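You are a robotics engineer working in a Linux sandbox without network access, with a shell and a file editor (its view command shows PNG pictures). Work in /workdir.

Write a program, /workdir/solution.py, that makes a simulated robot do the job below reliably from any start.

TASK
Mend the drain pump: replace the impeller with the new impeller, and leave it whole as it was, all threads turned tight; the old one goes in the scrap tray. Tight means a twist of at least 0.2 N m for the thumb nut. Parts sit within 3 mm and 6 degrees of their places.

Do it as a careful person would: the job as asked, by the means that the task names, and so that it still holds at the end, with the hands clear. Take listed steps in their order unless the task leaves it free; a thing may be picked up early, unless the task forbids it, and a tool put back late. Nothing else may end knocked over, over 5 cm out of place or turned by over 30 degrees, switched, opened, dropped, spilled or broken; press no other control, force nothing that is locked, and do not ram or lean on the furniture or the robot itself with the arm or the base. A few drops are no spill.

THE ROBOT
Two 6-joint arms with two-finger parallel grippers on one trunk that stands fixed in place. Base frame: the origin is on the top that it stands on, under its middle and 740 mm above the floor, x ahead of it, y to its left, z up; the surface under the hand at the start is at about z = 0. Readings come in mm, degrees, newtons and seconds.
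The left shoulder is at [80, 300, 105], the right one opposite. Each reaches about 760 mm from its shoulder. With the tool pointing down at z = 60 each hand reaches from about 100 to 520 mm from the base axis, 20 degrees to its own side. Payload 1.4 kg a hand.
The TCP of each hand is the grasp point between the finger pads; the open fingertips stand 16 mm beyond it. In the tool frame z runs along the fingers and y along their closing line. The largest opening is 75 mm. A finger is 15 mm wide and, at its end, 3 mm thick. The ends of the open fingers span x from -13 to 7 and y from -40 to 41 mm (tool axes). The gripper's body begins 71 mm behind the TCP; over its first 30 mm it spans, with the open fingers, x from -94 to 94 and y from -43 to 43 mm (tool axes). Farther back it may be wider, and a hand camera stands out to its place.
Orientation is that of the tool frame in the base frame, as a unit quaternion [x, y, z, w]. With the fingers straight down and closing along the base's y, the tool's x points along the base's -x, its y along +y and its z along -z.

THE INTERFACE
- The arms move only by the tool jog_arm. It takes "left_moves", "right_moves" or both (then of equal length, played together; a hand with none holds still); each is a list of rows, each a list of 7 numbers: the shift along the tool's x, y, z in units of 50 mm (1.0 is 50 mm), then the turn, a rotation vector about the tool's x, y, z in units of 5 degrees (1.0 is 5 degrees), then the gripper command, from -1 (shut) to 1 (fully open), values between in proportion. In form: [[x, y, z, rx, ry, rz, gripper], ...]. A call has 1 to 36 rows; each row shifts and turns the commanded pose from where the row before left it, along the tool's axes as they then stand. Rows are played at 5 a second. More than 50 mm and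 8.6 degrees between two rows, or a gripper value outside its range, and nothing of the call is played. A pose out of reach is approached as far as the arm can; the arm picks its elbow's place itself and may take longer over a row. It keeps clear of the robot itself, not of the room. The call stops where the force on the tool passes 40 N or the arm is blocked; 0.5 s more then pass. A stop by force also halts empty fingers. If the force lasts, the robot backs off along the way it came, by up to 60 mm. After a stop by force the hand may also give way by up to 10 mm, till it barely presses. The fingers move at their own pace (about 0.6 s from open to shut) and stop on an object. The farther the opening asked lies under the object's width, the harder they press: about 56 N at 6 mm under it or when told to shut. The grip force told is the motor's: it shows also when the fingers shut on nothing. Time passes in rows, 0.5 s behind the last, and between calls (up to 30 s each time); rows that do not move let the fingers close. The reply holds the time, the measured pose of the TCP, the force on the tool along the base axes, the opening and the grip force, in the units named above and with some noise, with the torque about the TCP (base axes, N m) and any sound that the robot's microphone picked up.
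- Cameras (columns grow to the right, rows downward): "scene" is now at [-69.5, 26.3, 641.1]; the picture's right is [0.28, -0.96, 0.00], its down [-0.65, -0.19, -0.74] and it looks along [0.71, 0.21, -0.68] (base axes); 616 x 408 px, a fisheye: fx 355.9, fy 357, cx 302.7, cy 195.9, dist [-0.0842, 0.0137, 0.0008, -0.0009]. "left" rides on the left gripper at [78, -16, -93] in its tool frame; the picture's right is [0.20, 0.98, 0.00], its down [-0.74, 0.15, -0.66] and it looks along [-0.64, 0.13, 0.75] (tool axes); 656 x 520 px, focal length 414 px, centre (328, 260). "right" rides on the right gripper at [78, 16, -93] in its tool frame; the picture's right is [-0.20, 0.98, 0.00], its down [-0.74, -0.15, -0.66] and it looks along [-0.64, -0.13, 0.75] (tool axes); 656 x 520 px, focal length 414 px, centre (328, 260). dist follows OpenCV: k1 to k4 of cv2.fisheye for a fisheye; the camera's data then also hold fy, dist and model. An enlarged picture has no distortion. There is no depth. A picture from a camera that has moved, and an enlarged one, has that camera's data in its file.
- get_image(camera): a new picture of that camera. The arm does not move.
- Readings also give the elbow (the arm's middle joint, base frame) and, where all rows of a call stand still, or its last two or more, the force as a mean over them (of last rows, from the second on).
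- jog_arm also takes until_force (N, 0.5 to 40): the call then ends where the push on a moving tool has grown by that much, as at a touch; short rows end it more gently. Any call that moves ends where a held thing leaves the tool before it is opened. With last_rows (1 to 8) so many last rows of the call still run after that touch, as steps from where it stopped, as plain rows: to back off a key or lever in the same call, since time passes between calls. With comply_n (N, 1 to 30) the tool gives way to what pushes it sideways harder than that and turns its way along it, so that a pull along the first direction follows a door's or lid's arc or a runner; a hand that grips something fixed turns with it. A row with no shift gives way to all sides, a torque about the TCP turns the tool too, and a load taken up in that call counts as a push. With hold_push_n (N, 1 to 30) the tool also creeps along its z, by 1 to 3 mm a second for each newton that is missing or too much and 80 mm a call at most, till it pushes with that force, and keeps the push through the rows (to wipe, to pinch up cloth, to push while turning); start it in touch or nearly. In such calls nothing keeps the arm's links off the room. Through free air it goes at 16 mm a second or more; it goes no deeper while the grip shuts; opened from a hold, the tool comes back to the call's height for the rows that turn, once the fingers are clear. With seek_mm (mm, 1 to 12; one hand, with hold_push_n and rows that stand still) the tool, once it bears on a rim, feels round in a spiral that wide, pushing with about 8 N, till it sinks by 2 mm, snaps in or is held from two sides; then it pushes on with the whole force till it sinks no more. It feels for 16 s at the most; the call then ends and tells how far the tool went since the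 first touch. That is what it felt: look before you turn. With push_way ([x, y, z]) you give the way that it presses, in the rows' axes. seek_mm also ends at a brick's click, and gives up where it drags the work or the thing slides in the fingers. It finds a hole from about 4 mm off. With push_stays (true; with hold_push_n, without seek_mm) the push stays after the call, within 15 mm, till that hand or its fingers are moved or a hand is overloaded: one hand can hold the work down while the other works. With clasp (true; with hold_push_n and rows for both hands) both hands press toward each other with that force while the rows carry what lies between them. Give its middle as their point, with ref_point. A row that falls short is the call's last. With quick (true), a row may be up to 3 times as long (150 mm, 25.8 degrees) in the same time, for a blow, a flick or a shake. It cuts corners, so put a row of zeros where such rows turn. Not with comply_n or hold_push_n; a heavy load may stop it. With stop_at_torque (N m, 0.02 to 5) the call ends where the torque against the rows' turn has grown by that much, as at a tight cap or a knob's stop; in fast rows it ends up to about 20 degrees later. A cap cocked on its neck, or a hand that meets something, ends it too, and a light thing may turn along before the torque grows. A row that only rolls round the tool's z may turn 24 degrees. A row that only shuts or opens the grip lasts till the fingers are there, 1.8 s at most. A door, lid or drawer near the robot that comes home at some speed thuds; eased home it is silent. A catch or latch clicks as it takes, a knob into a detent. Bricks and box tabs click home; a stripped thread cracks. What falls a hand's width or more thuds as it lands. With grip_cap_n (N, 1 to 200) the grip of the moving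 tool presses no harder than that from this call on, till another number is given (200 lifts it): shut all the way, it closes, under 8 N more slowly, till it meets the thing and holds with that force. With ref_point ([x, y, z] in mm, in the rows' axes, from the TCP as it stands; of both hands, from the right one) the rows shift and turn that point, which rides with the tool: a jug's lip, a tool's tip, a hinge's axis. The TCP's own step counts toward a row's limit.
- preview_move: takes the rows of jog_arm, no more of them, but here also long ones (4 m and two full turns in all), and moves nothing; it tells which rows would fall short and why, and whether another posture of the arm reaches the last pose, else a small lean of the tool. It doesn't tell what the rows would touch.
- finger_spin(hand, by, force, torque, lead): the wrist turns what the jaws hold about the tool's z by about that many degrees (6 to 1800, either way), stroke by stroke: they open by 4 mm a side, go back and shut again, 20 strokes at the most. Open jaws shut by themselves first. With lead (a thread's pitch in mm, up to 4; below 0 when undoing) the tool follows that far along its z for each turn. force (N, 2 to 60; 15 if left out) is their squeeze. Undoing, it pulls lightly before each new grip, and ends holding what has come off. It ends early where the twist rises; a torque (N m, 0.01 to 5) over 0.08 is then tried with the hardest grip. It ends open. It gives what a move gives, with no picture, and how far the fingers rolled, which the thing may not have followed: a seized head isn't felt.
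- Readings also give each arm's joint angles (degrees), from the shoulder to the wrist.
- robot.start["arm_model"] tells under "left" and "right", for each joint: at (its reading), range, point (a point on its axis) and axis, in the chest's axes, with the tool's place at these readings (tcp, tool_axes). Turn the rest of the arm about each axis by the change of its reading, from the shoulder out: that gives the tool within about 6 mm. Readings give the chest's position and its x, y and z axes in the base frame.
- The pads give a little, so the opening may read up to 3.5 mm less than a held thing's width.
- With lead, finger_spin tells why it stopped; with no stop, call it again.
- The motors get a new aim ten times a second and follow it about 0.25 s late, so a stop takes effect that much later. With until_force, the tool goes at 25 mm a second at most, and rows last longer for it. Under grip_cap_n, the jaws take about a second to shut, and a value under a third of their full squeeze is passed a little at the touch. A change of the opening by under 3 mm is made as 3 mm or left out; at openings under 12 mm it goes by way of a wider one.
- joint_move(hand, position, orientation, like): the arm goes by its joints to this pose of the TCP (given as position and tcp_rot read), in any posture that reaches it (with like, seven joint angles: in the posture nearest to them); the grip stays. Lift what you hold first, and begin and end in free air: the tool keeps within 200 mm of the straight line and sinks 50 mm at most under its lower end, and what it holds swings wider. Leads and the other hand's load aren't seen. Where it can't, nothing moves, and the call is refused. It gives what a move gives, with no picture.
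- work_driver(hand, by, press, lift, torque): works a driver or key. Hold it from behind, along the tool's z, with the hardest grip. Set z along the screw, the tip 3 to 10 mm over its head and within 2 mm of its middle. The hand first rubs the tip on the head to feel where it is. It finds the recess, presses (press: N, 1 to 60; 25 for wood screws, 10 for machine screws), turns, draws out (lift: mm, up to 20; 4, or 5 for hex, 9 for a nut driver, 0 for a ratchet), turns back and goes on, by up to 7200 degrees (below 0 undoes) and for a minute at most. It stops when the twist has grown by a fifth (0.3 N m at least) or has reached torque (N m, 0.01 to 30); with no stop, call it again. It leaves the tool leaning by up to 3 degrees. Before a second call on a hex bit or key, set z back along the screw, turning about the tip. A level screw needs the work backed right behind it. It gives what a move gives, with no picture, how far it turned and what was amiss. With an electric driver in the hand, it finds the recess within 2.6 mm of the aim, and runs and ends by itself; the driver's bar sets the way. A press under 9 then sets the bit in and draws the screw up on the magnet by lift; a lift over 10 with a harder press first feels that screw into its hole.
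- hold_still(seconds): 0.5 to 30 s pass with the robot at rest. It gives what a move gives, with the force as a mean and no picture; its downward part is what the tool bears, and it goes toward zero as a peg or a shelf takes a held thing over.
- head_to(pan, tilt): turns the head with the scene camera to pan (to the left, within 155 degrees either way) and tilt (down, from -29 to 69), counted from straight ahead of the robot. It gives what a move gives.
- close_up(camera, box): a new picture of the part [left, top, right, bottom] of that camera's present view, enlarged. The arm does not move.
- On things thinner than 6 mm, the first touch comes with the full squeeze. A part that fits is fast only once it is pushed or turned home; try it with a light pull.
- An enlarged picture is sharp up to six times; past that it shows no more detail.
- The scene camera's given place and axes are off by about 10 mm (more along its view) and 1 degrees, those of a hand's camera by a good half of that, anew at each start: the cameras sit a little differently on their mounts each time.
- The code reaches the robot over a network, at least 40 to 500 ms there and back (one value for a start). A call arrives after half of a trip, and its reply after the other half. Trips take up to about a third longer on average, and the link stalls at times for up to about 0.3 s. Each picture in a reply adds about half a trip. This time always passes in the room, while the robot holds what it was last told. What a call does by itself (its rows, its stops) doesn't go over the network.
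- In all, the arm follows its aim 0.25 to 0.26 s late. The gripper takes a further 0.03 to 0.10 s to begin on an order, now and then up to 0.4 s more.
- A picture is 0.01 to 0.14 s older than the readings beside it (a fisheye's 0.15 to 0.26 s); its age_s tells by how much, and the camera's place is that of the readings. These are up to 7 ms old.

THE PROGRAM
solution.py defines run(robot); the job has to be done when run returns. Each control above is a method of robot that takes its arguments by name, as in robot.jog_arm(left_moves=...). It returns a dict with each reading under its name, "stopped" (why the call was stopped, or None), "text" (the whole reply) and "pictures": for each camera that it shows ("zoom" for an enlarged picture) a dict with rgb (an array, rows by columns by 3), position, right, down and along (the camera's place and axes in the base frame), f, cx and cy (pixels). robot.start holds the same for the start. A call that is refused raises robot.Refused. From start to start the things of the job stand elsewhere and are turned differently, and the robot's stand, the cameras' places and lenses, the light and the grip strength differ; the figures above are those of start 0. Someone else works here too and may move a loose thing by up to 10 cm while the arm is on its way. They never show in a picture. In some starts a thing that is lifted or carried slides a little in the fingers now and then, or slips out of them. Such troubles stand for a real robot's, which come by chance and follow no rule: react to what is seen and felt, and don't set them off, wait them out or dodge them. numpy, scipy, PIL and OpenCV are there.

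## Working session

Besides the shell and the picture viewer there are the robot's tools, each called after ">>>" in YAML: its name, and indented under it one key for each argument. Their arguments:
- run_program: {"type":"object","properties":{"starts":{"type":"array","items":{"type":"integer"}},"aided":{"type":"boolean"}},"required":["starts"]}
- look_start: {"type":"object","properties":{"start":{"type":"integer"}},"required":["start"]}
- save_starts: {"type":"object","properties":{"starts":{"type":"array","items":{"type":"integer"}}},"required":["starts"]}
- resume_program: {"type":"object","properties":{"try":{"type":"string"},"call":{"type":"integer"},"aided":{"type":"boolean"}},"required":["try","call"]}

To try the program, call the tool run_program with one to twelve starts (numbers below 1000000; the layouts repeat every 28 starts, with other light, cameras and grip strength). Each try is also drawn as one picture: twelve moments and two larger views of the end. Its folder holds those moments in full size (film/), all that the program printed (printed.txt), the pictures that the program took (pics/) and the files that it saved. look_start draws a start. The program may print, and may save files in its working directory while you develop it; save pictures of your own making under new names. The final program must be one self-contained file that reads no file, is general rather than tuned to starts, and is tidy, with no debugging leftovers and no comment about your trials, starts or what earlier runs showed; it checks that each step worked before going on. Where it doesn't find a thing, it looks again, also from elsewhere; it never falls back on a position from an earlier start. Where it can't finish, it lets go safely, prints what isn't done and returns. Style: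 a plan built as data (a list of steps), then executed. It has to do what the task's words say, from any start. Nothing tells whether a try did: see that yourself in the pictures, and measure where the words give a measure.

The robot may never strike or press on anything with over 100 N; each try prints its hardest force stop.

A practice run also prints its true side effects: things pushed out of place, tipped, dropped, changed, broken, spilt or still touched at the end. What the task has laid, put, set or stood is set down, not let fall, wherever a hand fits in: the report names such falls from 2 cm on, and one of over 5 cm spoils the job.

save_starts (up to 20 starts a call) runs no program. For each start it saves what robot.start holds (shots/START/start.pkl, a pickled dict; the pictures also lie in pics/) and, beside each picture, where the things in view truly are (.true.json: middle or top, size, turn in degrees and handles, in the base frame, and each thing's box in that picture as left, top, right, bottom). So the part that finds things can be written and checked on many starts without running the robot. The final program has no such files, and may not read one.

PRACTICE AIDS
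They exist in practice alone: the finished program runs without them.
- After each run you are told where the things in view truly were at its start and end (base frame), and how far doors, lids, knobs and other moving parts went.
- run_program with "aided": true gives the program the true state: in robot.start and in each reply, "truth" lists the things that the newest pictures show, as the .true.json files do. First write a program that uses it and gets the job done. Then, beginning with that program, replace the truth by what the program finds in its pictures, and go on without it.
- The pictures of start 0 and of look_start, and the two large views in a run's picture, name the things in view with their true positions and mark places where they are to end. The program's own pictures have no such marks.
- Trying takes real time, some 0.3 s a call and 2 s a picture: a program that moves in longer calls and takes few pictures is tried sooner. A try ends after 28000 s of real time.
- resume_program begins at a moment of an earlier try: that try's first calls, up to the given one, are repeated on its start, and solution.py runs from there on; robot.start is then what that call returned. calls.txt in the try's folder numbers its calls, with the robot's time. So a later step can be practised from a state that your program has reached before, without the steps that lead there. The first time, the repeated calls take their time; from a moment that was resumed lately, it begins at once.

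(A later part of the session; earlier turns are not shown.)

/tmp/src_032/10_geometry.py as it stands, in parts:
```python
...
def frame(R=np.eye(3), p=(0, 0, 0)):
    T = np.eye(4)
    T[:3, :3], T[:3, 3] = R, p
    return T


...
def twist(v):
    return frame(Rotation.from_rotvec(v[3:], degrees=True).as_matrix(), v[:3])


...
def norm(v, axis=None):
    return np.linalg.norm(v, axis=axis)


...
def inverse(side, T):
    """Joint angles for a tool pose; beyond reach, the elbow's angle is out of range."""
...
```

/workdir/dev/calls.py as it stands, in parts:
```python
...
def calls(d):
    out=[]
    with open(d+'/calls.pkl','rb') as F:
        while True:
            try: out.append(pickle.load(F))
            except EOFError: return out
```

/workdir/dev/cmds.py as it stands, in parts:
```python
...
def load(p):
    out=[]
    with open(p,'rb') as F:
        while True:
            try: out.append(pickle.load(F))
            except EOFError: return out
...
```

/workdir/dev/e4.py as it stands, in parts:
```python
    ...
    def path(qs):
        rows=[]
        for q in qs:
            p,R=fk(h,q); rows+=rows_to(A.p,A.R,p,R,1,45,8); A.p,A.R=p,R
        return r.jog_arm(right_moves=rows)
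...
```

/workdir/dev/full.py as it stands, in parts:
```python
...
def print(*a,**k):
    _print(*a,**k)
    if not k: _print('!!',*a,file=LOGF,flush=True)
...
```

```bash
cd /workdir && cat > dev/drift.py <<'E'
import sys; sys.path.insert(0,'/workdir/dev')
from cmds import *
def series2(d,f):
    cmd={}; out=[]
    for n,name,k,e in load(d+'/calls.pkl'):
        if name=='joint_move':
            s=k['hand']; cmd[s]=frame(Rotation.from_quat(k['orientation']).as_matrix(),k['position'])
        elif name=='jog_arm':
            s='left' if 'left_moves' in k else 'right'
            if s not in cmd: continue
            for r in k[s+'_moves']: cmd[s]=f(cmd[s],np.array(r[:6]),k)
        else: continue
        q=inverse(s,frame(Rotation.from_quat(e[s+'_tcp_rot']).as_matrix(),e[s+'_position']))
        out.append((n,s,inverse(s,cmd[s]),q))
    return out
U=np.array([50,50,50,5,5,5])
V={'plain':lambda T,r,k:T@twist(r*U),'r2':lambda T,r,k:T@twist(r.round(2)*U),'r3':lambda T,r,k:T@twist(r.round(3)*U),'r4':lambda T,r,k:T@twist(r.round(4)*U),
 'dead':lambda T,r,k:T@twist(r*U*np.r_[[norm(r[:3])>.002]*3,[norm(r[3:])>.002]*3]),}
for d in sys.argv[1:]:
  for name,f in V.items():
    S=series2(d,f); L=np.array([np.median([x[2]-x[3] for x in S[i:i+40]],0) for i in range(0,min(len(S),450)-40,40)])
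    print(d[-12:],name,np.sqrt((L**2).mean(0)))
E
python dev/drift.py runs/033_start40 runs/033_start72 runs/033_start35; python dev/cmds.py runs/033_start40 100 290 | awk '{print}' | cut -c1-200 | head -150
```

```text
/033_start40 plain [0.58 0.32 0.14 0.37 0.22 0.57]
/033_start40 r2 [0.56 2.81 5.72 3.67 0.56 1.01]
/033_start40 r3 [0.65 0.32 0.1  0.35 0.22 0.6 ]
/033_start40 r4 [0.58 0.32 0.14 0.37 0.21 0.56]
/033_start40 dead [0.58 0.32 0.14 0.37 0.22 0.58]
/033_start72 plain [0.13 0.28 0.34 0.77 0.07 0.2 ]
/033_start72 r2 [4.35 2.33 3.97 2.22 0.7  4.36]
/033_start72 r3 [0.13 0.29 0.32 0.76 0.07 0.13]
/033_start72 r4 [0.14 0.29 0.34 0.78 0.07 0.19]
/033_start72 dead [0.13 0.28 0.34 0.77 0.07 0.2 ]
/033_start35 plain [0.12 0.12 0.36 0.59 0.07 0.13]
/033_start35 r2 [0.38 0.82 0.69 0.41 0.38 0.46]
/033_start35 r3 [0.14 0.23 0.58 0.6  0.08 0.14]
/033_start35 r4 [0.12 0.12 0.34 0.57 0.07 0.13]
/033_start35 dead [0.13 0.12 0.37 0.59 0.08 0.14]
101 l 2 asked [-10.09   6.27  -1.41   6.43   1.06  -0.47] went [-9.64  5.77 -0.19  5.3   0.81  0.03] lag [-0.45  0.51 -1.22  1.13  0.25 -0.5 ] [247.   -0.5 168.9]
103 l 3 asked [-0.3  -1.95  7.05 -5.83 -0.78 -0.84] went [ 0.   -0.4   5.88 -4.93 -0.23 -0.33] lag [-0.3  -1.55  1.16 -0.9  -0.55 -0.51] [246.7  -0.8 145.6]
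105 l 1 asked [-0.02 -0.96  0.    0.7  -0.   -0.11] went [ 0.13 -0.29  0.    0.76  0.15  0.12] lag [-0.14 -0.67 -0.   -0.06 -0.15 -0.23] [244.5   1.9 147.2]
106 l 1 asked [-0.01 -0.26 -0.   -0.84 -0.   -0.16] went [ 0.03 -0.09  0.14 -0.71  0.    0.03] lag [-0.04 -0.16 -0.14 -0.13 -0.   -0.19] [245.6  -0.3 147.2]
107 l 8 asked [  1.26   0.88  -1.59  10.5  -11.02 -89.36] went [  1.32   0.37  -1.26  10.14 -10.37 -88.72] lag [-0.07  0.5  -0.33  0.35 -0.65 -0.64] [253.6   0.6 149.7]
109 l 1 asked [ 0.52  0.22 -0.    0.75 -0.   -0.1 ] went [ 0.49 -0.11  0.04  0.49  0.01  0.21] lag [ 0.03  0.33 -0.04  0.26 -0.01 -0.3 ] [249.8   1.1 150.1]
110 l 1 asked [ 0.03  0.33 -0.04  0.26 -0.01 -0.3 ] went [-0.03  0.08 -0.08 -0.12  0.07 -0.24] lag [ 0.06  0.25  0.04  0.39 -0.09 -0.06] [250.7   0.4 150. ]
111 l 9 asked [ -3.27   0.79  -0.68   0.67  20.19 177.22] went [ -3.18   0.05  -0.16  -0.07  20.82 176.82] lag [-0.09  0.74 -0.52  0.74 -0.63  0.39] [246.9  -6.8 150.1]
112 l 12 asked [   2.7     0.71   -0.24    0.5   -21.57 -177.45] went [   2.48    0.19    0.05    0.03  -21.31 -177.15] lag [ 0.22  0.52 -0.29  0.48 -0.25 -0.3 ] [253.6   1.1 149. ]
114 l 1 asked [ 0.54  0.05  0.    0.13 -0.   -0.09] went [ 0.41  0.02  0.    0.04  0.15 -0.1 ] lag [ 0.13  0.03 -0.    0.09 -0.15  0.01] [251.8  -0.  148.9]
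115 l 1 asked [ 0.13  0.03 -0.    0.09 -0.15  0.01] went [ 0.01  0.11 -0.15  0.25  0.05  0.13] lag [ 0.12 -0.08  0.15 -0.15 -0.2  -0.13] [251.6   0.5 148.9]
116 l 9 asked [ -3.     0.71  -0.88   0.92  20.48 177.4 ] went [ -3.1    0.05  -0.13   0.06  20.43 176.88] lag [ 0.1   0.66 -0.75  0.87  0.04  0.53] [245.9  -6.7 149. ]
117 l 12 asked [   2.86    0.62   -0.47    0.62  -20.95 -177.38] went [   2.84    0.03    0.      0.47  -20.33 -176.96] lag [ 0.02  0.6  -0.48  0.15 -0.62 -0.41] [252.4   3.  149. ]
119 l 1 asked [ 0.02  0.6  -0.48  0.15 -0.62 -0.41] went [ 0.04  0.06 -0.14 -0.17  0.05 -0.05] lag [-0.02  0.53 -0.34  0.33 -0.68 -0.37] [253.    1.8 149.3]
120 l 9 asked [ -2.89   0.24  -0.37   0.51  20.18 177.  ] went [ -2.6   -0.28   0.27  -0.58  20.17 176.64] lag [-0.29  0.52 -0.64  1.09  0.01  0.35] [244.3  -8.  149.6]
121 l 12 asked [   2.47    0.48   -0.36    0.85  -20.9  -177.49] went [   2.47    0.2     0.      0.27  -20.46 -177.23] lag [ 0.    0.28 -0.36  0.58 -0.44 -0.26] [253.3   1.2 148.5]
123 l 1 asked [ 0.    0.28 -0.36  0.58 -0.44 -0.26] went [ 0.13  0.07 -0.06  0.17  0.17  0.11] lag [-0.12  0.21 -0.31  0.41 -0.61 -0.37] [252.8   1.5 148.4]
124 l 9 asked [ -2.85   0.18  -0.62   0.69  20.38 177.54] went [ -2.68  -0.02  -0.14  -0.23  20.24 177.28] lag [-0.17  0.2  -0.48  0.92  0.13  0.26] [244.7  -7.9 149. ]
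125 l 12 asked [   2.59    0.16   -0.2     0.62  -20.86 -177.64] went [   2.65   -0.14   -0.06    0.37  -20.4  -176.93] lag [-0.06  0.31 -0.14  0.25 -0.46 -0.72] [252.4   1.6 150.2]
127 l 1 asked [-0.06  0.31 -0.14  0.25 -0.46 -0.72] went [ 0.03  0.04 -0.03 -0.    0.   -0.12] lag [-0.09  0.26 -0.1   0.25 -0.46 -0.6 ] [252.4   1.3 150.1]
128 l 9 asked [ -2.87   0.27  -0.48   0.63  20.36 177.21] went [ -2.85  -0.19   0.16  -0.41  20.34 176.89] lag [-0.02  0.46 -0.65  1.03  0.03  0.32] [245.2  -7.1 150.4]
129 l 12 asked [   2.74    0.42   -0.37    0.73  -20.83 -177.53] went [   2.78    0.08   -0.17    0.25  -20.17 -176.94] lag [-0.04  0.34 -0.2   0.48 -0.66 -0.59] [253.5   1.2 150.8]
131 l 1 asked [ 0.48 -0.1  -0.    0.72 -0.   -0.19] went [ 0.56 -0.08  0.13  0.31  0.23  0.16] lag [-0.07 -0.02 -0.13  0.41 -0.23 -0.35] [250.2   1.4 150.7]
132 l 1 asked [-0.07 -0.02 -0.13  0.41 -0.23 -0.35] went [ 0.02  0.06 -0.11 -0.15 -0.17 -0.07] lag [-0.1  -0.08 -0.02  0.56 -0.07 -0.28] [250.2   0.1 150.8]
133 l 9 asked [ -3.32   0.37  -0.62   0.7   20.28 177.15] went [ -3.37  -0.04   0.    -0.36  20.68 176.71] lag [ 0.05  0.42 -0.63  1.06 -0.41  0.44] [246.8  -6.3 150.8]
134 l 12 asked [   2.81    0.38   -0.35    0.82  -21.26 -177.4 ] went [   2.84   -0.22   -0.06    0.39  -20.67 -177.11] lag [-0.02  0.6  -0.29  0.43 -0.59 -0.29] [253.1   1.8 152.6]
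136 l 1 asked [-0.02  0.6  -0.29  0.43 -0.59 -0.29] went [ 0.07  0.3  -0.16  0.21 -0.03  0.04] lag [-0.1   0.3  -0.13  0.22 -0.56 -0.34] [252.6   1.6 151.5]
137 l 9 asked [ -2.99   0.21  -0.34   0.48  20.3  177.61] went [ -2.85   0.01  -0.15  -0.35  20.45 177.24] lag [-0.14  0.2  -0.19  0.84 -0.15  0.37] [246.1  -7.3 151.9]
138 l 12 asked [   2.62    0.16    0.09    0.53  -21.01 -177.52] went [   2.71   -0.28    0.5    -0.08  -20.53 -176.98] lag [-0.09  0.44 -0.41  0.61 -0.48 -0.53] [253.2   1.8 151.5]
140 l 1 asked [-0.09  0.44 -0.41  0.61 -0.48 -0.53] went [ 0.03  0.15 -0.24  0.21  0.02 -0.09] lag [-0.11  0.29 -0.17  0.4  -0.5  -0.44] [253.2   1.6 151.7]
141 l 9 asked [ -2.76   0.2   -0.35   0.59  20.35 177.41] went [ -2.31   0.03  -0.17  -0.06  20.88 177.13] lag [-0.45  0.18 -0.18  0.65 -0.53  0.27] [244.4  -7.5 152. ]
142 l 1 asked [-0.    1.   -3.16  2.81 -0.   -0.  ] went [ 0.19  1.3  -1.87  1.87  0.14  0.1 ] lag [-0.19 -0.3  -1.29  0.93 -0.14 -0.1 ] [243.6  -7.7 152.4]
143 l 1 asked [-0.  0. -0. -0.  0. -0.] went [ 0.01  0.1   0.01 -0.22 -0.03 -0.  ] lag [-0.01 -0.1  -0.01  0.22  0.03  0.  ] [244.   -8.6 151.8]
144 l 12 asked [   2.31   -1.26    1.95   -1.3   -21.55 -177.67] went [   2.62   -1.81    2.38   -1.99  -20.94 -177.05] lag [-0.31  0.55 -0.43  0.69 -0.61 -0.62] [250.6   0.  152.4]
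146 l 1 asked [-0.31  0.55 -0.43  0.69 -0.61 -0.62] went [ 0.04  0.08 -0.06  0.09  0.03  0.03] lag [-0.35  0.47 -0.37  0.6  -0.64 -0.66] [250.4   0.  152.2]
147 l 9 asked [ -3.23   0.52  -0.84   1.11  20.43 177.13] went [ -2.79   0.37  -0.62   0.53  21.69 177.38] lag [-0.43  0.15 -0.23  0.58 -1.26 -0.26] [246.1  -6.1 152.3]
148 l 1 asked [ 0.    1.   -3.16  2.81 -0.   -0.  ] went [ 0.03  1.01 -1.44  1.4   0.03  0.13] lag [-0.03 -0.01 -1.72  1.41 -0.03 -0.13] [246.1  -6.2 152.6]
149 l 1 asked [ 0.  0. -0. -0. -0. -0.] went [ 0.06  0.01  0.07 -0.32  0.05  0.04] lag [-0.06 -0.01 -0.07  0.32 -0.05 -0.04] [246.5  -7.3 152.3]
150 l 12 asked [   2.33   -0.91    1.43   -0.8   -22.22 -178.3 ] went [   2.44   -1.33    1.6    -1.22  -21.79 -177.93] lag [-0.11  0.42 -0.17  0.41 -0.44 -0.37] [251.8   0.8 153.6]
152 l 1 asked [-0.11  0.42 -0.17  0.41 -0.44 -0.37] went [ 0.17  0.18 -0.23  0.23  0.17  0.05] lag [-0.28  0.24  0.07  0.19 -0.61 -0.41] [251.3   0.5 153.6]
153 l 9 asked [ -3.34   0.41  -0.46   0.74  20.21 177.5 ] went [ -2.85   0.07  -0.14  -0.17  21.09 177.41] lag [-0.49  0.33 -0.32  0.91 -0.88  0.1 ] [246.1  -6.8 153.4]
154 l 1 asked [-0.    1.01 -3.17  2.81 -0.   -0.  ] went [ 0.09  1.4  -1.98  1.99  0.17  0.12] lag [-0.09 -0.39 -1.19  0.82 -0.17 -0.12] [245.9  -6.6 153.7]
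155 l 1 asked [-0.  0. -0. -0. -0. -0.] went [ 0.02  0.02  0.   -0.23 -0.06  0.11] lag [-0.02 -0.02 -0.    0.23  0.06 -0.11] [246.2  -7.7 153.6]
156 l 12 asked [   2.27   -1.13    1.94   -1.16  -22.05 -178.03] went [   2.47   -1.44    2.11   -1.45  -21.5  -177.33] lag [-0.2   0.31 -0.18  0.29 -0.55 -0.7 ] [251.5   1.6 153.2]
158 l 1 asked [-0.2   0.31 -0.18  0.29 -0.55 -0.7 ] went [ 0.1   0.06 -0.09 -0.08 -0.03 -0.  ] lag [-0.3   0.26 -0.08  0.38 -0.52 -0.69] [251.3   0.6 153.3]
159 l 9 asked [ -3.05   0.47  -0.62   0.88  20.58 177.23] went [ -2.77   0.02  -0.15  -0.09  21.09 177.03] lag [-0.29  0.45 -0.47  0.98 -0.52  0.2 ] [245.6  -6.9 153.6]
160 l 1 asked [-0.    1.01 -3.17  2.81 -0.   -0.  ] went [ 0.09  1.18 -1.7   1.69  0.22  0.21] lag [-0.09 -0.17 -1.47  1.12 -0.22 -0.21] [245.6  -6.8 154. ]
161 l 1 asked [ 0.  0. -0. -0. -0. -0.] went [ 0.05 -0.16  0.28 -0.37  0.05  0.03] lag [-0.05  0.16 -0.28  0.37 -0.05 -0.03] [245.7  -7.3 153.7]
162 l 12 asked [   2.47   -0.61    1.23   -0.59  -21.63 -177.88] went [   2.8    -1.05    1.69   -1.07  -21.04 -177.15] lag [-0.32  0.44 -0.46  0.49 -0.6  -0.73] [250.6   1.5 152.9]
164 l 1 asked [-0.32  0.44 -0.46  0.49 -0.6  -0.73] went [-0.    0.02 -0.07 -0.17 -0.06 -0.09] lag [-0.32  0.42 -0.39  0.65 -0.54 -0.64] [251.    0.5 153.1]
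165 l 9 asked [ -3.22   0.6   -0.99   1.09  20.21 177.08] went [ -3.08   0.28  -0.53   0.26  20.67 177.02] lag [-0.14  0.32 -0.45  0.82 -0.46  0.06] [245.9  -6.7 153.5]
166 l 1 asked [ 0.    1.01 -3.17  2.81 -0.    0.  ] went [ 0.15  1.11 -1.57  1.61  0.33  0.26] lag [-0.15 -0.1  -1.61  1.21 -0.33 -0.26] [245.8  -6.5 153.7]
167 l 1 asked [ 0.  0.  0. -0. -0.  0.] went [-0.02  0.09 -0.05 -0.17 -0.03 -0.14] lag [ 0.02 -0.09  0.05  0.17  0.03  0.14] [246.3  -7.2 153.4]
168 l 12 asked [   2.62   -0.92    1.45   -0.86  -21.64 -177.96] went [   2.92   -1.41    1.81   -1.4   -20.98 -177.38] lag [-0.3   0.49 -0.36  0.55 -0.66 -0.58] [251.2   0.4 154.2]
170 l 1 asked [-0.3   0.49 -0.36  0.55 -0.66 -0.58] went [-0.04  0.2  -0.34  0.4  -0.06 -0.06] lag [-0.26  0.29 -0.02  0.15 -0.6  -0.52] [251.1   0.7 154.5]
171 l 9 asked [ -3.2    0.32  -0.43   0.64  20.2  177.4 ] went [ -2.95   0.03  -0.26  -0.31  20.9  177.46] lag [-0.25  0.29 -0.18  0.95 -0.7  -0.07] [246.5  -7.5 155.2]
172 l 1 asked [ 0.    1.03 -3.2   2.82 -0.    0.  ] went [ 0.27  0.73 -3.08  2.83  0.14  0.09] lag [-0.27  0.3  -0.12 -0.   -0.14 -0.09] [245.   -7.5 164.2]
173 l 2 asked [-0.01  0.58 -3.29  1.4  -0.24 -0.15] went [ 0.26  0.07 -2.54  1.09 -0.04  0.13] lag [-0.28  0.51 -0.75  0.32 -0.2  -0.27] [245.5 -11.6 175. ]
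175 l 28 asked [-32.43 -34.02  57.12 -32.3   -7.05 -63.71] went [-31.83 -33.85  56.72 -31.29  -6.59 -63.09] lag [-0.6  -0.17  0.4  -1.   -0.47 -0.62] [247.1 202.8  79.6]
177 l 1 asked [-0.82  1.24  1.01 -1.78 -0.85 -0.54] went [-0.32  0.48  0.79 -1.23 -0.2  -0.07] lag [-0.5   0.77  0.23 -0.55 -0.65 -0.47] [248.4 202.9  74.7]
178 l 1 asked [-0.38  0.89  1.03 -1.52 -0.37 -0.4 ] went [ 0.14  0.49  0.51 -0.77  0.18  0.13] lag [-0.52  0.4   0.52 -0.75 -0.55 -0.53] [248.8 202.6  70.9]
179 l 1 asked [-0.38  0.05  1.32 -1.72 -0.47 -0.55] went [-0.19 -0.02  0.84 -0.69 -0.24 -0.16] lag [-0.19  0.06  0.47 -1.03 -0.22 -0.39] [247.6 203.3  67.3]
180 l 1 asked [-0.29  1.15  2.42 -3.5  -0.22 -0.33] went [ 0.35  0.12  2.29 -2.7   0.21  0.2 ] lag [-0.63  1.04  0.12 -0.8  -0.43 -0.53] [246.8 202.8  57.1]
181 l 1 asked [-0.45  1.67  2.   -3.31 -0.39 -0.63] went [ 0.12  0.62  2.   -2.46  0.08  0.12] lag [-0.57  1.05 -0.   -0.85 -0.47 -0.75] [245.9 202.9  46.6]
182 l 1 asked [-0.66  1.8   1.81 -3.42 -0.57 -0.81] went [ 0.03  0.88  1.69 -2.61 -0.1   0.04] lag [-0.69  0.92  0.13 -0.8  -0.48 -0.85] [246.4 202.2  36.8]
183 l 1 asked [-0.69  1.26  0.72 -1.85 -0.57 -0.85] went [ 0.1   0.42  0.3  -0.72  0.02  0.1 ] lag [-0.79  0.84  0.42 -1.13 -0.59 -0.95] [247.  201.5  34.2]
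184 l 1 asked [-0.79  1.19  1.22 -2.18 -0.57 -0.95] went [-0.05  0.26  1.01 -1.28 -0.01 -0.05] lag [-0.74  0.93  0.21 -0.9  -0.56 -0.9 ] [246.4 202.   29.2]
185 l 1 asked [-0.79  1.31  0.89 -1.96 -0.57 -0.95] went [ 0.02  0.47  0.69 -1.16  0.01  0.02] lag [-0.81  0.84  0.2  -0.8  -0.58 -0.97] [246.6 201.8  24.9]
186 l 1 asked [-0.79  1.23  0.85 -1.87 -0.57 -0.95] went [-0.05  0.34  0.63 -0.97 -0.01 -0.05] lag [-0.74  0.9   0.22 -0.91 -0.56 -0.9 ] [246.6 202.   21.3]
187 l 1 asked [-0.79  1.31  0.92 -1.99 -0.57 -0.93] went [ 0.    0.02  0.03 -0.05  0.    0.  ] lag [-0.79  1.29  0.88 -1.94 -0.57 -0.93] [246.6 202.   21.1]
188 l 1 asked [-0.79  1.73  1.53 -3.03 -0.57 -0.93] went [ 0.04  0.01  0.04 -0.05  0.01  0.04] lag [-0.82  1.72  1.49 -2.98 -0.58 -0.97] [246.5 201.9  20.9]
189 l 1 asked [-0.  0. -0. -0. -0. -0.] went [ 0.16 -0.08 -0.12  0.16  0.19  0.14] lag [-0.16  0.08  0.12 -0.16 -0.19 -0.14] [246.6 201.7  21.6]
190 l 1 asked [-0.16  0.08  0.12 -0.16 -0.19 -0.14] went [ 0.26 -0.01 -0.05  0.06  0.03  0.03] lag [-0.42  0.08  0.16 -0.22 -0.22 -0.17] [246.2 200.9  21.8]
191 l 5 asked [ -0.    -4.32 -10.78  14.55  -0.    -0.  ] went [  0.48  -4.06 -10.26  14.55  -0.03   0.26] lag [-0.48 -0.26 -0.52  0.    0.03 -0.26] [243.3 200.1  77.9]
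193 l 10 asked [ 16.06   9.02 -31.39   9.97  -9.   -40.86] went [ 16.52   8.45 -30.59   9.21  -7.83 -39.86] lag [-0.45  0.56 -0.79  0.76 -1.18 -1.  ] [273.   99.7 190. ]
195 l 5 asked [  9.66  12.49 -10.02   8.09  -6.69 -23.13] went [ 10.01  12.15  -9.85   7.68  -5.83 -22.12] lag [-0.35  0.34 -0.17  0.41 -0.86 -1.  ] [247.4  46.5 174.5]
197 l 2 asked [-0.77 -1.78  6.96 -5.9  -0.8  -1.09] went [-0.23 -0.4   6.12 -5.31 -0.03 -0.43] lag [-0.54 -1.38  0.84 -0.59 -0.77 -0.67] [248.8  47.1 149.6]
199 l 4 asked [-0.68 -1.7   8.55 -7.96 -0.64 -0.29] went [-0.13 -1.06  8.25 -7.56 -0.17  0.09] lag [-0.55 -0.64  0.31 -0.4  -0.47 -0.38] [247.6  48.9 118.5]
201 l 1 asked [-0.43 -0.96  0.   -0.09 -0.   -0.13] went [ 0.27 -0.12 -0.05  0.04  0.33  0.4 ] lag [-0.7  -0.84  0.05 -0.13 -0.33 -0.53] [246.9  48.6 119.3]
202 l 1 asked [-0.49 -0.95  0.   -0.05 -0.   -0.43] went [ 0.02 -0.19 -0.04  0.    0.03 -0.05] lag [-0.51 -0.76  0.04 -0.05 -0.03 -0.38] [247.   48.5 120.5]
203 l 1 asked [-0.51 -0.76  0.04 -0.05 -0.03 -0.38] went [-0.07 -0.1   0.12 -0.24  0.02 -0.06] lag [-0.44 -0.66 -0.08  0.19 -0.05 -0.32] [247.7  48.4 120.5]
204 l 1 asked [-0.    0.   -2.6   2.64 -0.   -0.  ] went [ 0.2   0.12 -2.05  2.15 -0.01  0.02] lag [-0.2  -0.11 -0.54  0.5   0.01 -0.02] [246.6  48.  128.9]
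205 l 6 asked [ -0.14   1.53 -12.27  11.16  -0.    -0.  ] went [  0.23   0.88 -11.37  10.52   0.28   0.11] lag [-0.37  0.65 -0.9   0.65 -0.28 -0.11] [245.6  48.5 174.5]
207 l 23 asked [-65.66 -22.27  41.39 -22.16  13.27  52.38] went [-65.22 -22.21  41.56 -21.59  13.03  52.06] lag [-0.44 -0.06 -0.17 -0.57  0.24  0.33] [273.8 343.8  78.1]
209 l 1 asked [-0.34  1.14  1.14 -2.22  0.6   0.45] went [-0.    0.06  1.38 -1.54  0.2   0.47] lag [-0.34  1.08 -0.23 -0.68  0.41 -0.03] [273.6 344.   72. ]
210 l 1 asked [-0.34  1.24  0.07 -1.65  0.12 -0.57] went [ 0.08  0.52  0.04 -0.55 -0.   -0.06] lag [-0.42  0.73  0.03 -1.11  0.12 -0.51] [275.4 344.1  70.3]
211 l 1 asked [-0.34  0.83  1.34 -2.09  0.12 -0.56] went [-0.02  0.    1.45 -1.23 -0.02 -0.01] lag [-0.32  0.82 -0.11 -0.86  0.14 -0.56] [273.3 343.7  63.9]
212 l 1 asked [-0.34  1.43  1.85 -3.35  0.12 -0.55] went [ 0.15  0.12  2.04 -2.39 -0.07  0.04] lag [-0.49  1.31 -0.19 -0.96  0.19 -0.59] [272.9 342.8  54.9]
213 l 1 asked [-0.34  1.96  1.71 -3.5   0.12 -0.55] went [ 0.04  0.95  1.59 -2.53  0.01  0.04] lag [-0.39  1.01  0.12 -0.97  0.11 -0.59] [274.2 342.9  45.4]
214 l 1 asked [-0.34  1.78  1.96 -3.58  0.12 -0.59] went [-0.08  0.69  1.91 -2.5  -0.03 -0.07] lag [-0.26  1.09  0.04 -1.09  0.15 -0.52] [273.3 343.   35.3]
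215 l 1 asked [-0.34  1.44  0.54 -2.15  0.12 -0.56] went [-0.06  0.57  0.29 -0.99 -0.14 -0.16] lag [-0.28  0.86  0.25 -1.15  0.26 -0.41] [275.1 343.3  32.5]
216 l 1 asked [-0.34  1.23  1.18 -2.23  0.39 -0.23] went [ 0.03  0.41  1.13 -1.54  0.12  0.02] lag [-0.38  0.82  0.04 -0.68  0.26 -0.24] [274.5 343.4  26.6]
217 l 1 asked [-0.34  1.2   0.48 -1.77  0.39 -0.23] went [ 0.    0.43  0.3  -0.72  0.02  0.11] lag [-0.34  0.78  0.18 -1.05  0.37 -0.34] [275.2 343.5  24.1]
218 l 1 asked [-0.34  1.19  1.12 -2.14  0.39 -0.37] went [-0.06  0.    0.05 -0.06 -0.02 -0.06] lag [-0.28  1.18  1.07 -2.09  0.4  -0.31] [275.1 343.7  23.9]
219 l 1 asked [-0.  0.  0. -0. -0. -0.] went [ 0.25 -0.17 -0.02  0.33  0.04  0.11] lag [-0.25  0.17  0.02 -0.33 -0.04 -0.11] [274.3 342.6  24.4]
220 l 1 asked [-0.25  0.17  0.02 -0.33 -0.04 -0.11] went [-0.12 -0.2   0.06  0.01 -0.    0.02] lag [-0.13  0.37 -0.04 -0.34 -0.04 -0.13] [274.1 343.   24.8]
221 l 5 asked [ -0.    -4.09 -11.07  14.61  -0.    -0.  ] went [ -0.02  -4.04 -10.3   14.46   0.     0.1 ] lag [ 0.02 -0.05 -0.77  0.15 -0.   -0.1 ] [271.6 342.5  80.3]
223 l 14 asked [ 56.8   22.77 -42.17  26.72  -9.32 -38.79] went [ 57.1   22.22 -41.67  26.95  -8.59 -37.84] lag [-0.3   0.55 -0.5  -0.23 -0.73 -0.96] [258.8 101.2 177.2]
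225 l 3 asked [  9.33   5.87  -5.69  -1.47  -2.33 -14.6 ] went [  9.78   5.38  -5.41  -0.92  -1.5  -13.44] lag [-0.45  0.49 -0.28 -0.55 -0.83 -1.17] [245.   45.7 174.7]
227 l 4 asked [ -0.94  -1.76  15.04 -13.73  -0.59  -0.85] went [ -0.22  -0.93  14.51 -13.32   0.05   0.01] lag [-0.72 -0.83  0.53 -0.42 -0.64 -0.86] [246.2  46.3 115.9]
229 l 4 asked [-0.91 -0.3   6.44 -6.93 -0.54 -0.61] went [-0.06  0.02  5.66 -6.27 -0.01 -0.04] lag [-0.84 -0.32  0.77 -0.67 -0.53 -0.57] [246.9  45.9  91. ]
231 l 1 asked [-0.63  0.07  0.    0.67 -0.   -0.22] went [-0.13  0.05  0.    0.18  0.08  0.26] lag [-0.5   0.02 -0.    0.49 -0.08 -0.48] [247.   47.1  90.7]
232 l 1 asked [-0.65  0.01  0.    0.13 -0.   -0.44] went [-0.07 -0.05  0.09  0.07 -0.02  0.01] lag [-0.58  0.06 -0.09  0.06  0.02 -0.45] [246.8  47.9  90.5]
233 l 1 asked [-0.73 -0.02  0.   -0.05 -0.   -0.46] went [-0.08  0.   -0.02  0.04  0.11  0.08] lag [-0.66 -0.03  0.02 -0.09 -0.11 -0.54] [247.3  48.4  90.6]
234 l 1 asked [-0.66 -0.03  0.02 -0.09 -0.11 -0.54] went [-0.04 -0.    0.   -0.   -0.02 -0.11] lag [-0.62 -0.02  0.02 -0.09 -0.1  -0.43] [247.5  48.5  90.6]
235 l 1 asked [-0.   -0.57 -2.37  2.63 -0.   -0.  ] went [ 0.17 -0.06 -2.    2.28 -0.02  0.08] lag [-0.17 -0.51 -0.37  0.35  0.02 -0.08] [246.5  48.1  99.6]
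236 l 10 asked [ -0.     1.5  -18.97  17.88  -0.    -0.02] went [  0.43   1.08 -18.26  17.41   0.12   0.17] lag [-0.43  0.42 -0.71  0.47 -0.12 -0.19] [244.4  47.4 174.1]
238 l 13 asked [-31.46  -4.14  27.25 -23.21  -0.76  -2.08] went [-30.69  -4.62  26.76 -22.45  -0.11  -1.53] lag [-0.77  0.47  0.48 -0.76 -0.65 -0.55] [331.9 184.9  79.7]
240 l 1 asked [-0.96  1.35  0.25 -1.06 -0.9  -0.44] went [-0.29  0.53  0.11 -0.62 -0.13  0.14] lag [-0.67  0.82  0.14 -0.44 -0.77 -0.58] [333.9 185.1  76.7]
241 l 1 asked [-0.67  1.    1.27 -1.35 -0.74 -0.61] went [-0.09  0.52  0.78 -0.59 -0.08 -0.21] lag [-0.59  0.48  0.49 -0.76 -0.66 -0.4 ] [332.5 186.1  70.8]
242 l 1 asked [-0.53  0.17  1.22 -1.67 -0.53 -0.29] went [ 0.02  0.07  0.65 -0.73  0.01  0.12] lag [-0.55  0.1   0.57 -0.95 -0.54 -0.41] [332.1 186.1  67.7]
243 l 1 asked [-0.53  1.12  2.33 -3.23 -0.53 -0.42] went [ 0.01  0.46  2.18 -2.53  0.12 -0.1 ] lag [-0.54  0.66  0.15 -0.7  -0.65 -0.32] [331.2 186.9  56.2]
244 l 1 asked [-0.53  1.27  1.83 -2.99 -0.53 -0.33] went [ 0.02  0.49  1.56 -2.17 -0.    0.03] lag [-0.55  0.78  0.26 -0.82 -0.53 -0.35] [331.3 186.7  47.3]
245 l 1 asked [-0.53  1.48  1.86 -3.12 -0.53 -0.33] went [ 0.07  0.61  1.97 -2.58 -0.1   0.08] lag [-0.6   0.87 -0.1  -0.55 -0.43 -0.41] [330.2 186.4  36.2]
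246 l 1 asked [-0.53  1.17 -0.09 -1.47 -0.53 -0.43] went [ 0.01  0.69 -0.14 -0.56  0.    0.01] lag [-0.54  0.48  0.05 -0.91 -0.54 -0.44] [332.3 185.4  33.5]
247 l 1 asked [-0.53  0.54  1.26 -1.84 -0.53 -0.45] went [ 0.09 -0.09  1.19 -1.44 -0.02 -0.05] lag [-0.62  0.63  0.07 -0.4  -0.51 -0.4 ] [331.5 185.2  29.1]
248 l 1 asked [-0.53  1.23  0.3  -1.33 -0.53 -0.45] went [-0.03  0.56  0.28 -0.85  0.    0.07] lag [-0.5   0.66  0.02 -0.47 -0.53 -0.52] [332.6 184.8  25.3]
249 l 1 asked [-0.53  1.01  0.97 -1.4  -0.53 -0.51] went [ 0.1  -0.03  0.34 -0.43  0.12 -0.  ] lag [-0.63  1.04  0.62 -0.97 -0.65 -0.5 ] [332.4 184.7  24.1]
250 l 1 asked [-0.61  1.41  1.19 -1.9  -0.53 -0.51] went [-0.13  0.13 -0.08  0.08 -0.12 -0.02] lag [-0.48  1.28  1.27 -1.98 -0.41 -0.48] [332.5 185.   23.8]
251 l 1 asked [-0.  0. -0. -0. -0. -0.] went [ 0.21 -0.06 -0.13  0.17  0.14  0.1 ] lag [-0.21  0.06  0.13 -0.17 -0.14 -0.1 ] [332.3 184.3  24.6]
252 l 1 asked [-0.21  0.06  0.13 -0.17 -0.14 -0.1 ] went [-0.02  0.    0.02 -0.02 -0.   -0.02] lag [-0.19  0.06  0.1  -0.14 -0.14 -0.08] [332.3 184.4  24.5]
253 l 5 asked [-0.   -4.01 -9.77 13.23 -0.   -0.  ] went [ 0.4  -3.53 -9.12 12.96  0.08  0.22] lag [-0.4  -0.48 -0.65  0.27 -0.08 -0.22] [329.8 183.4  79.6]
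255 l 7 asked [ 15.81  -7.09 -16.45  10.29  -1.2    0.6 ] went [ 16.25  -7.72 -15.51   9.4   -0.29   1.46] lag [-0.44  0.63 -0.94  0.9  -0.91 -0.86] [299.8  98.3 189.5]
257 l 3 asked [12.21  8.75 -8.79  9.68 -3.45 -2.2 ] went [12.62  8.19 -7.85  9.03 -2.82 -1.29] lag [-0.41  0.56 -0.94  0.65 -0.64 -0.91] [243.5  47.  180.3]
259 l 5 asked [ -1.09  -1.5   17.65 -16.49  -0.59  -1.15] went [ -0.49  -0.94  17.05 -16.04   0.03  -0.17] lag [-0.6  -0.56  0.6  -0.46 -0.63 -0.98] [246.6  47.6 110.2]
261 l 2 asked [-0.91 -0.37  3.84 -4.09 -1.05 -1.67] went [-0.1  -0.13  3.4  -3.66 -0.04 -0.8 ] lag [-0.81 -0.24  0.45 -0.43 -1.01 -0.86] [247.5  48.   96.1]
263 l 1 asked [-0.81 -0.24  0.45 -0.43 -1.01 -0.86] went [-0.13 -0.02  0.08 -0.87 -0.86 -0.37] lag [-0.67 -0.22  0.36  0.44 -0.14 -0.49] [248.3  44.3  96.2]
264 l 1 asked [-0.   -0.52 -2.4   2.64 -0.   -0.  ] went [ 0.27  0.73 -0.92  0.99  0.01 -0.04] lag [-0.27 -1.25 -1.48  1.65 -0.01  0.04] [247.2  43.4  96.4]
265 l 1 asked [-0.02 -1.6  -2.54  2.85 -0.    0.09] went [ 0.14  0.01 -0.13  0.12  0.15  0.12] lag [-0.15 -1.61 -2.41  2.73 -0.15 -0.03] [246.9  43.1  96.9]
266 l 1 asked [-0.27 -1.67 -3.49  3.86 -0.05 -0.04] went [ 0.    0.19 -0.31  0.5   0.05 -0.11] lag [-0.28 -1.86 -3.17  3.37 -0.1   0.08] [246.7  43.7  97.2]
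267 l 1 asked [-0.28 -1.89 -4.27  4.5  -0.16  0.08] went [ 0.12 -1.15 -4.03  3.4   0.09  0.16] lag [-0.4  -0.74 -0.25  1.1  -0.25 -0.09] [248.4  40.5 121.2]
268 l 8 asked [ -0.3    1.88 -15.97  15.4   -0.18  -0.08] went [  0.21   1.43 -15.35  14.7    0.06   0.39] lag [-0.51  0.45 -0.62  0.71 -0.24 -0.46] [245.5  42.4 181.1]
270 l 14 asked [ 22.    24.07  -9.21 -18.17   9.76  35.69] went [ 22.18  23.56  -8.85 -17.6    9.59  35.78] lag [-0.18  0.52 -0.36 -0.57  0.17 -0.09] [ 163.3 -118.9   86.5]
273 l 1 asked [-0.81  1.19  0.07 -1.31  1.13 -1.37] went [-0.24  0.76 -0.15 -0.57  0.81 -0.95] lag [-0.57  0.43  0.22 -0.74  0.32 -0.42] [ 168.7 -120.4   82.1]
274 l 1 asked [-0.81 -0.32  1.55 -1.62 -0.44 -0.18] went [-0.18  0.05  0.16 -0.37 -0.19  0.1 ] lag [-0.63 -0.37  1.39 -1.25 -0.25 -0.28] [ 169.6 -121.    81.1]
275 l 1 asked [-0.64 -0.28  2.19 -2.13 -0.32 -0.27] went [-0.03  0.06  0.89 -0.85 -0.07  0.05] lag [-0.61 -0.34  1.3  -1.28 -0.24 -0.32] [ 169.5 -120.6   76.7]
276 l 1 asked [-0.58  0.2   3.22 -3.44 -0.14 -0.38] went [-0.1  -0.16  2.29 -2.7  -0.   -0.02] lag [-0.48  0.36  0.94 -0.74 -0.14 -0.37] [ 170.5 -121.4   68.1]
277 l 1 asked [-0.39  1.16  2.74 -2.86 -0.14 -0.38] went [ 0.02  0.85  2.01 -2.38  0.06  0.01] lag [-0.41  0.31  0.73 -0.48 -0.2  -0.39] [ 170.5 -121.2   53.4]
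278 l 1 asked [-0.39 -0.38  1.42 -1.32 -0.14 -0.38] went [ 0.03  0.1   0.07 -0.33 -0.01  0.03] lag [-0.42 -0.48  1.35 -0.99 -0.13 -0.41] [ 170.5 -122.2   52.5]
279 l 1 asked [-0.39 -0.21  2.02 -1.83 -0.14 -0.43] went [-0.01 -0.01  0.84 -0.83 -0.   -0.01] lag [-0.39 -0.21  1.19 -0.99 -0.14 -0.42] [ 170.4 -121.6   48.9]
280 l 1 asked [-0.39  0.28  1.84 -1.82 -0.14 -0.43] went [ 0.06 -0.08  0.99 -1.07  0.    0.06] lag [-0.46  0.36  0.85 -0.75 -0.14 -0.49] [ 169.8 -121.4   45.2]
281 l 1 asked [-0.39  0.97  1.48 -1.58 -0.14 -0.55] went [-0.02  0.69  0.26 -0.38 -0.04 -0.1 ] lag [-0.37  0.28  1.22 -1.19 -0.1  -0.45] [ 169.8 -120.9   39.1]
282 l 1 asked [-0.39 -0.33  1.84 -2.01 -0.14 -0.46] went [-0.01 -0.08  0.11 -0.13  0.08  0.06] lag [-0.38 -0.26  1.73 -1.88 -0.22 -0.53] [ 170.1 -120.9   39.2]
283 l 1 asked [-0.39  0.46  2.33 -2.7  -0.14 -0.47] went [ 0.    0.01  0.03 -0.04  0.    0.  ] lag [-0.39  0.45  2.3  -2.66 -0.14 -0.47] [ 170.1 -120.9   39. ]
284 l 1 asked [-0. -0.  0. -0. -0. -0.] went [ 0.25 -0.12 -0.01  0.07 -0.05  0.  ] lag [-0.25  0.12  0.01 -0.07  0.05 -0.  ] [ 168.1 -121.3   39.9]
285 l 1 asked [-0.25  0.12  0.01 -0.07  0.05 -0.  ] went [-0.03  0.06 -0.09  0.03 -0.01 -0.03] lag [-0.22  0.06  0.1  -0.11  0.06  0.03] [ 168.4 -121.5   39.9]
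286 l 5 asked [ -0.    -1.48 -10.18  11.56  -0.    -0.  ] went [ 0.06 -0.4  -9.57 10.78  0.09 -0.03] lag [-0.06 -1.09 -0.6   0.78 -0.09  0.03] [ 168.2 -121.4   84. ]
288 l 11 asked [  1.51 -50.16  53.39   2.46  11.73  52.25] went [  2.2  -49.18  52.73   2.23  11.28  52.68] lag [-0.69 -0.99  0.66  0.24  0.45 -0.43] [104.9  95.2  89.2]
290 l 3 asked [ -0.86   2.08   8.03 -10.26  -0.16  -1.15] went [ 0.14  1.76  7.31 -9.23  0.07 -0.13] lag [-1.    0.31  0.73 -1.03 -0.22 -1.01] [105.   93.4  52.4]
[-28.92 -18.11 112.42  75.64  90.47   1.06]
```

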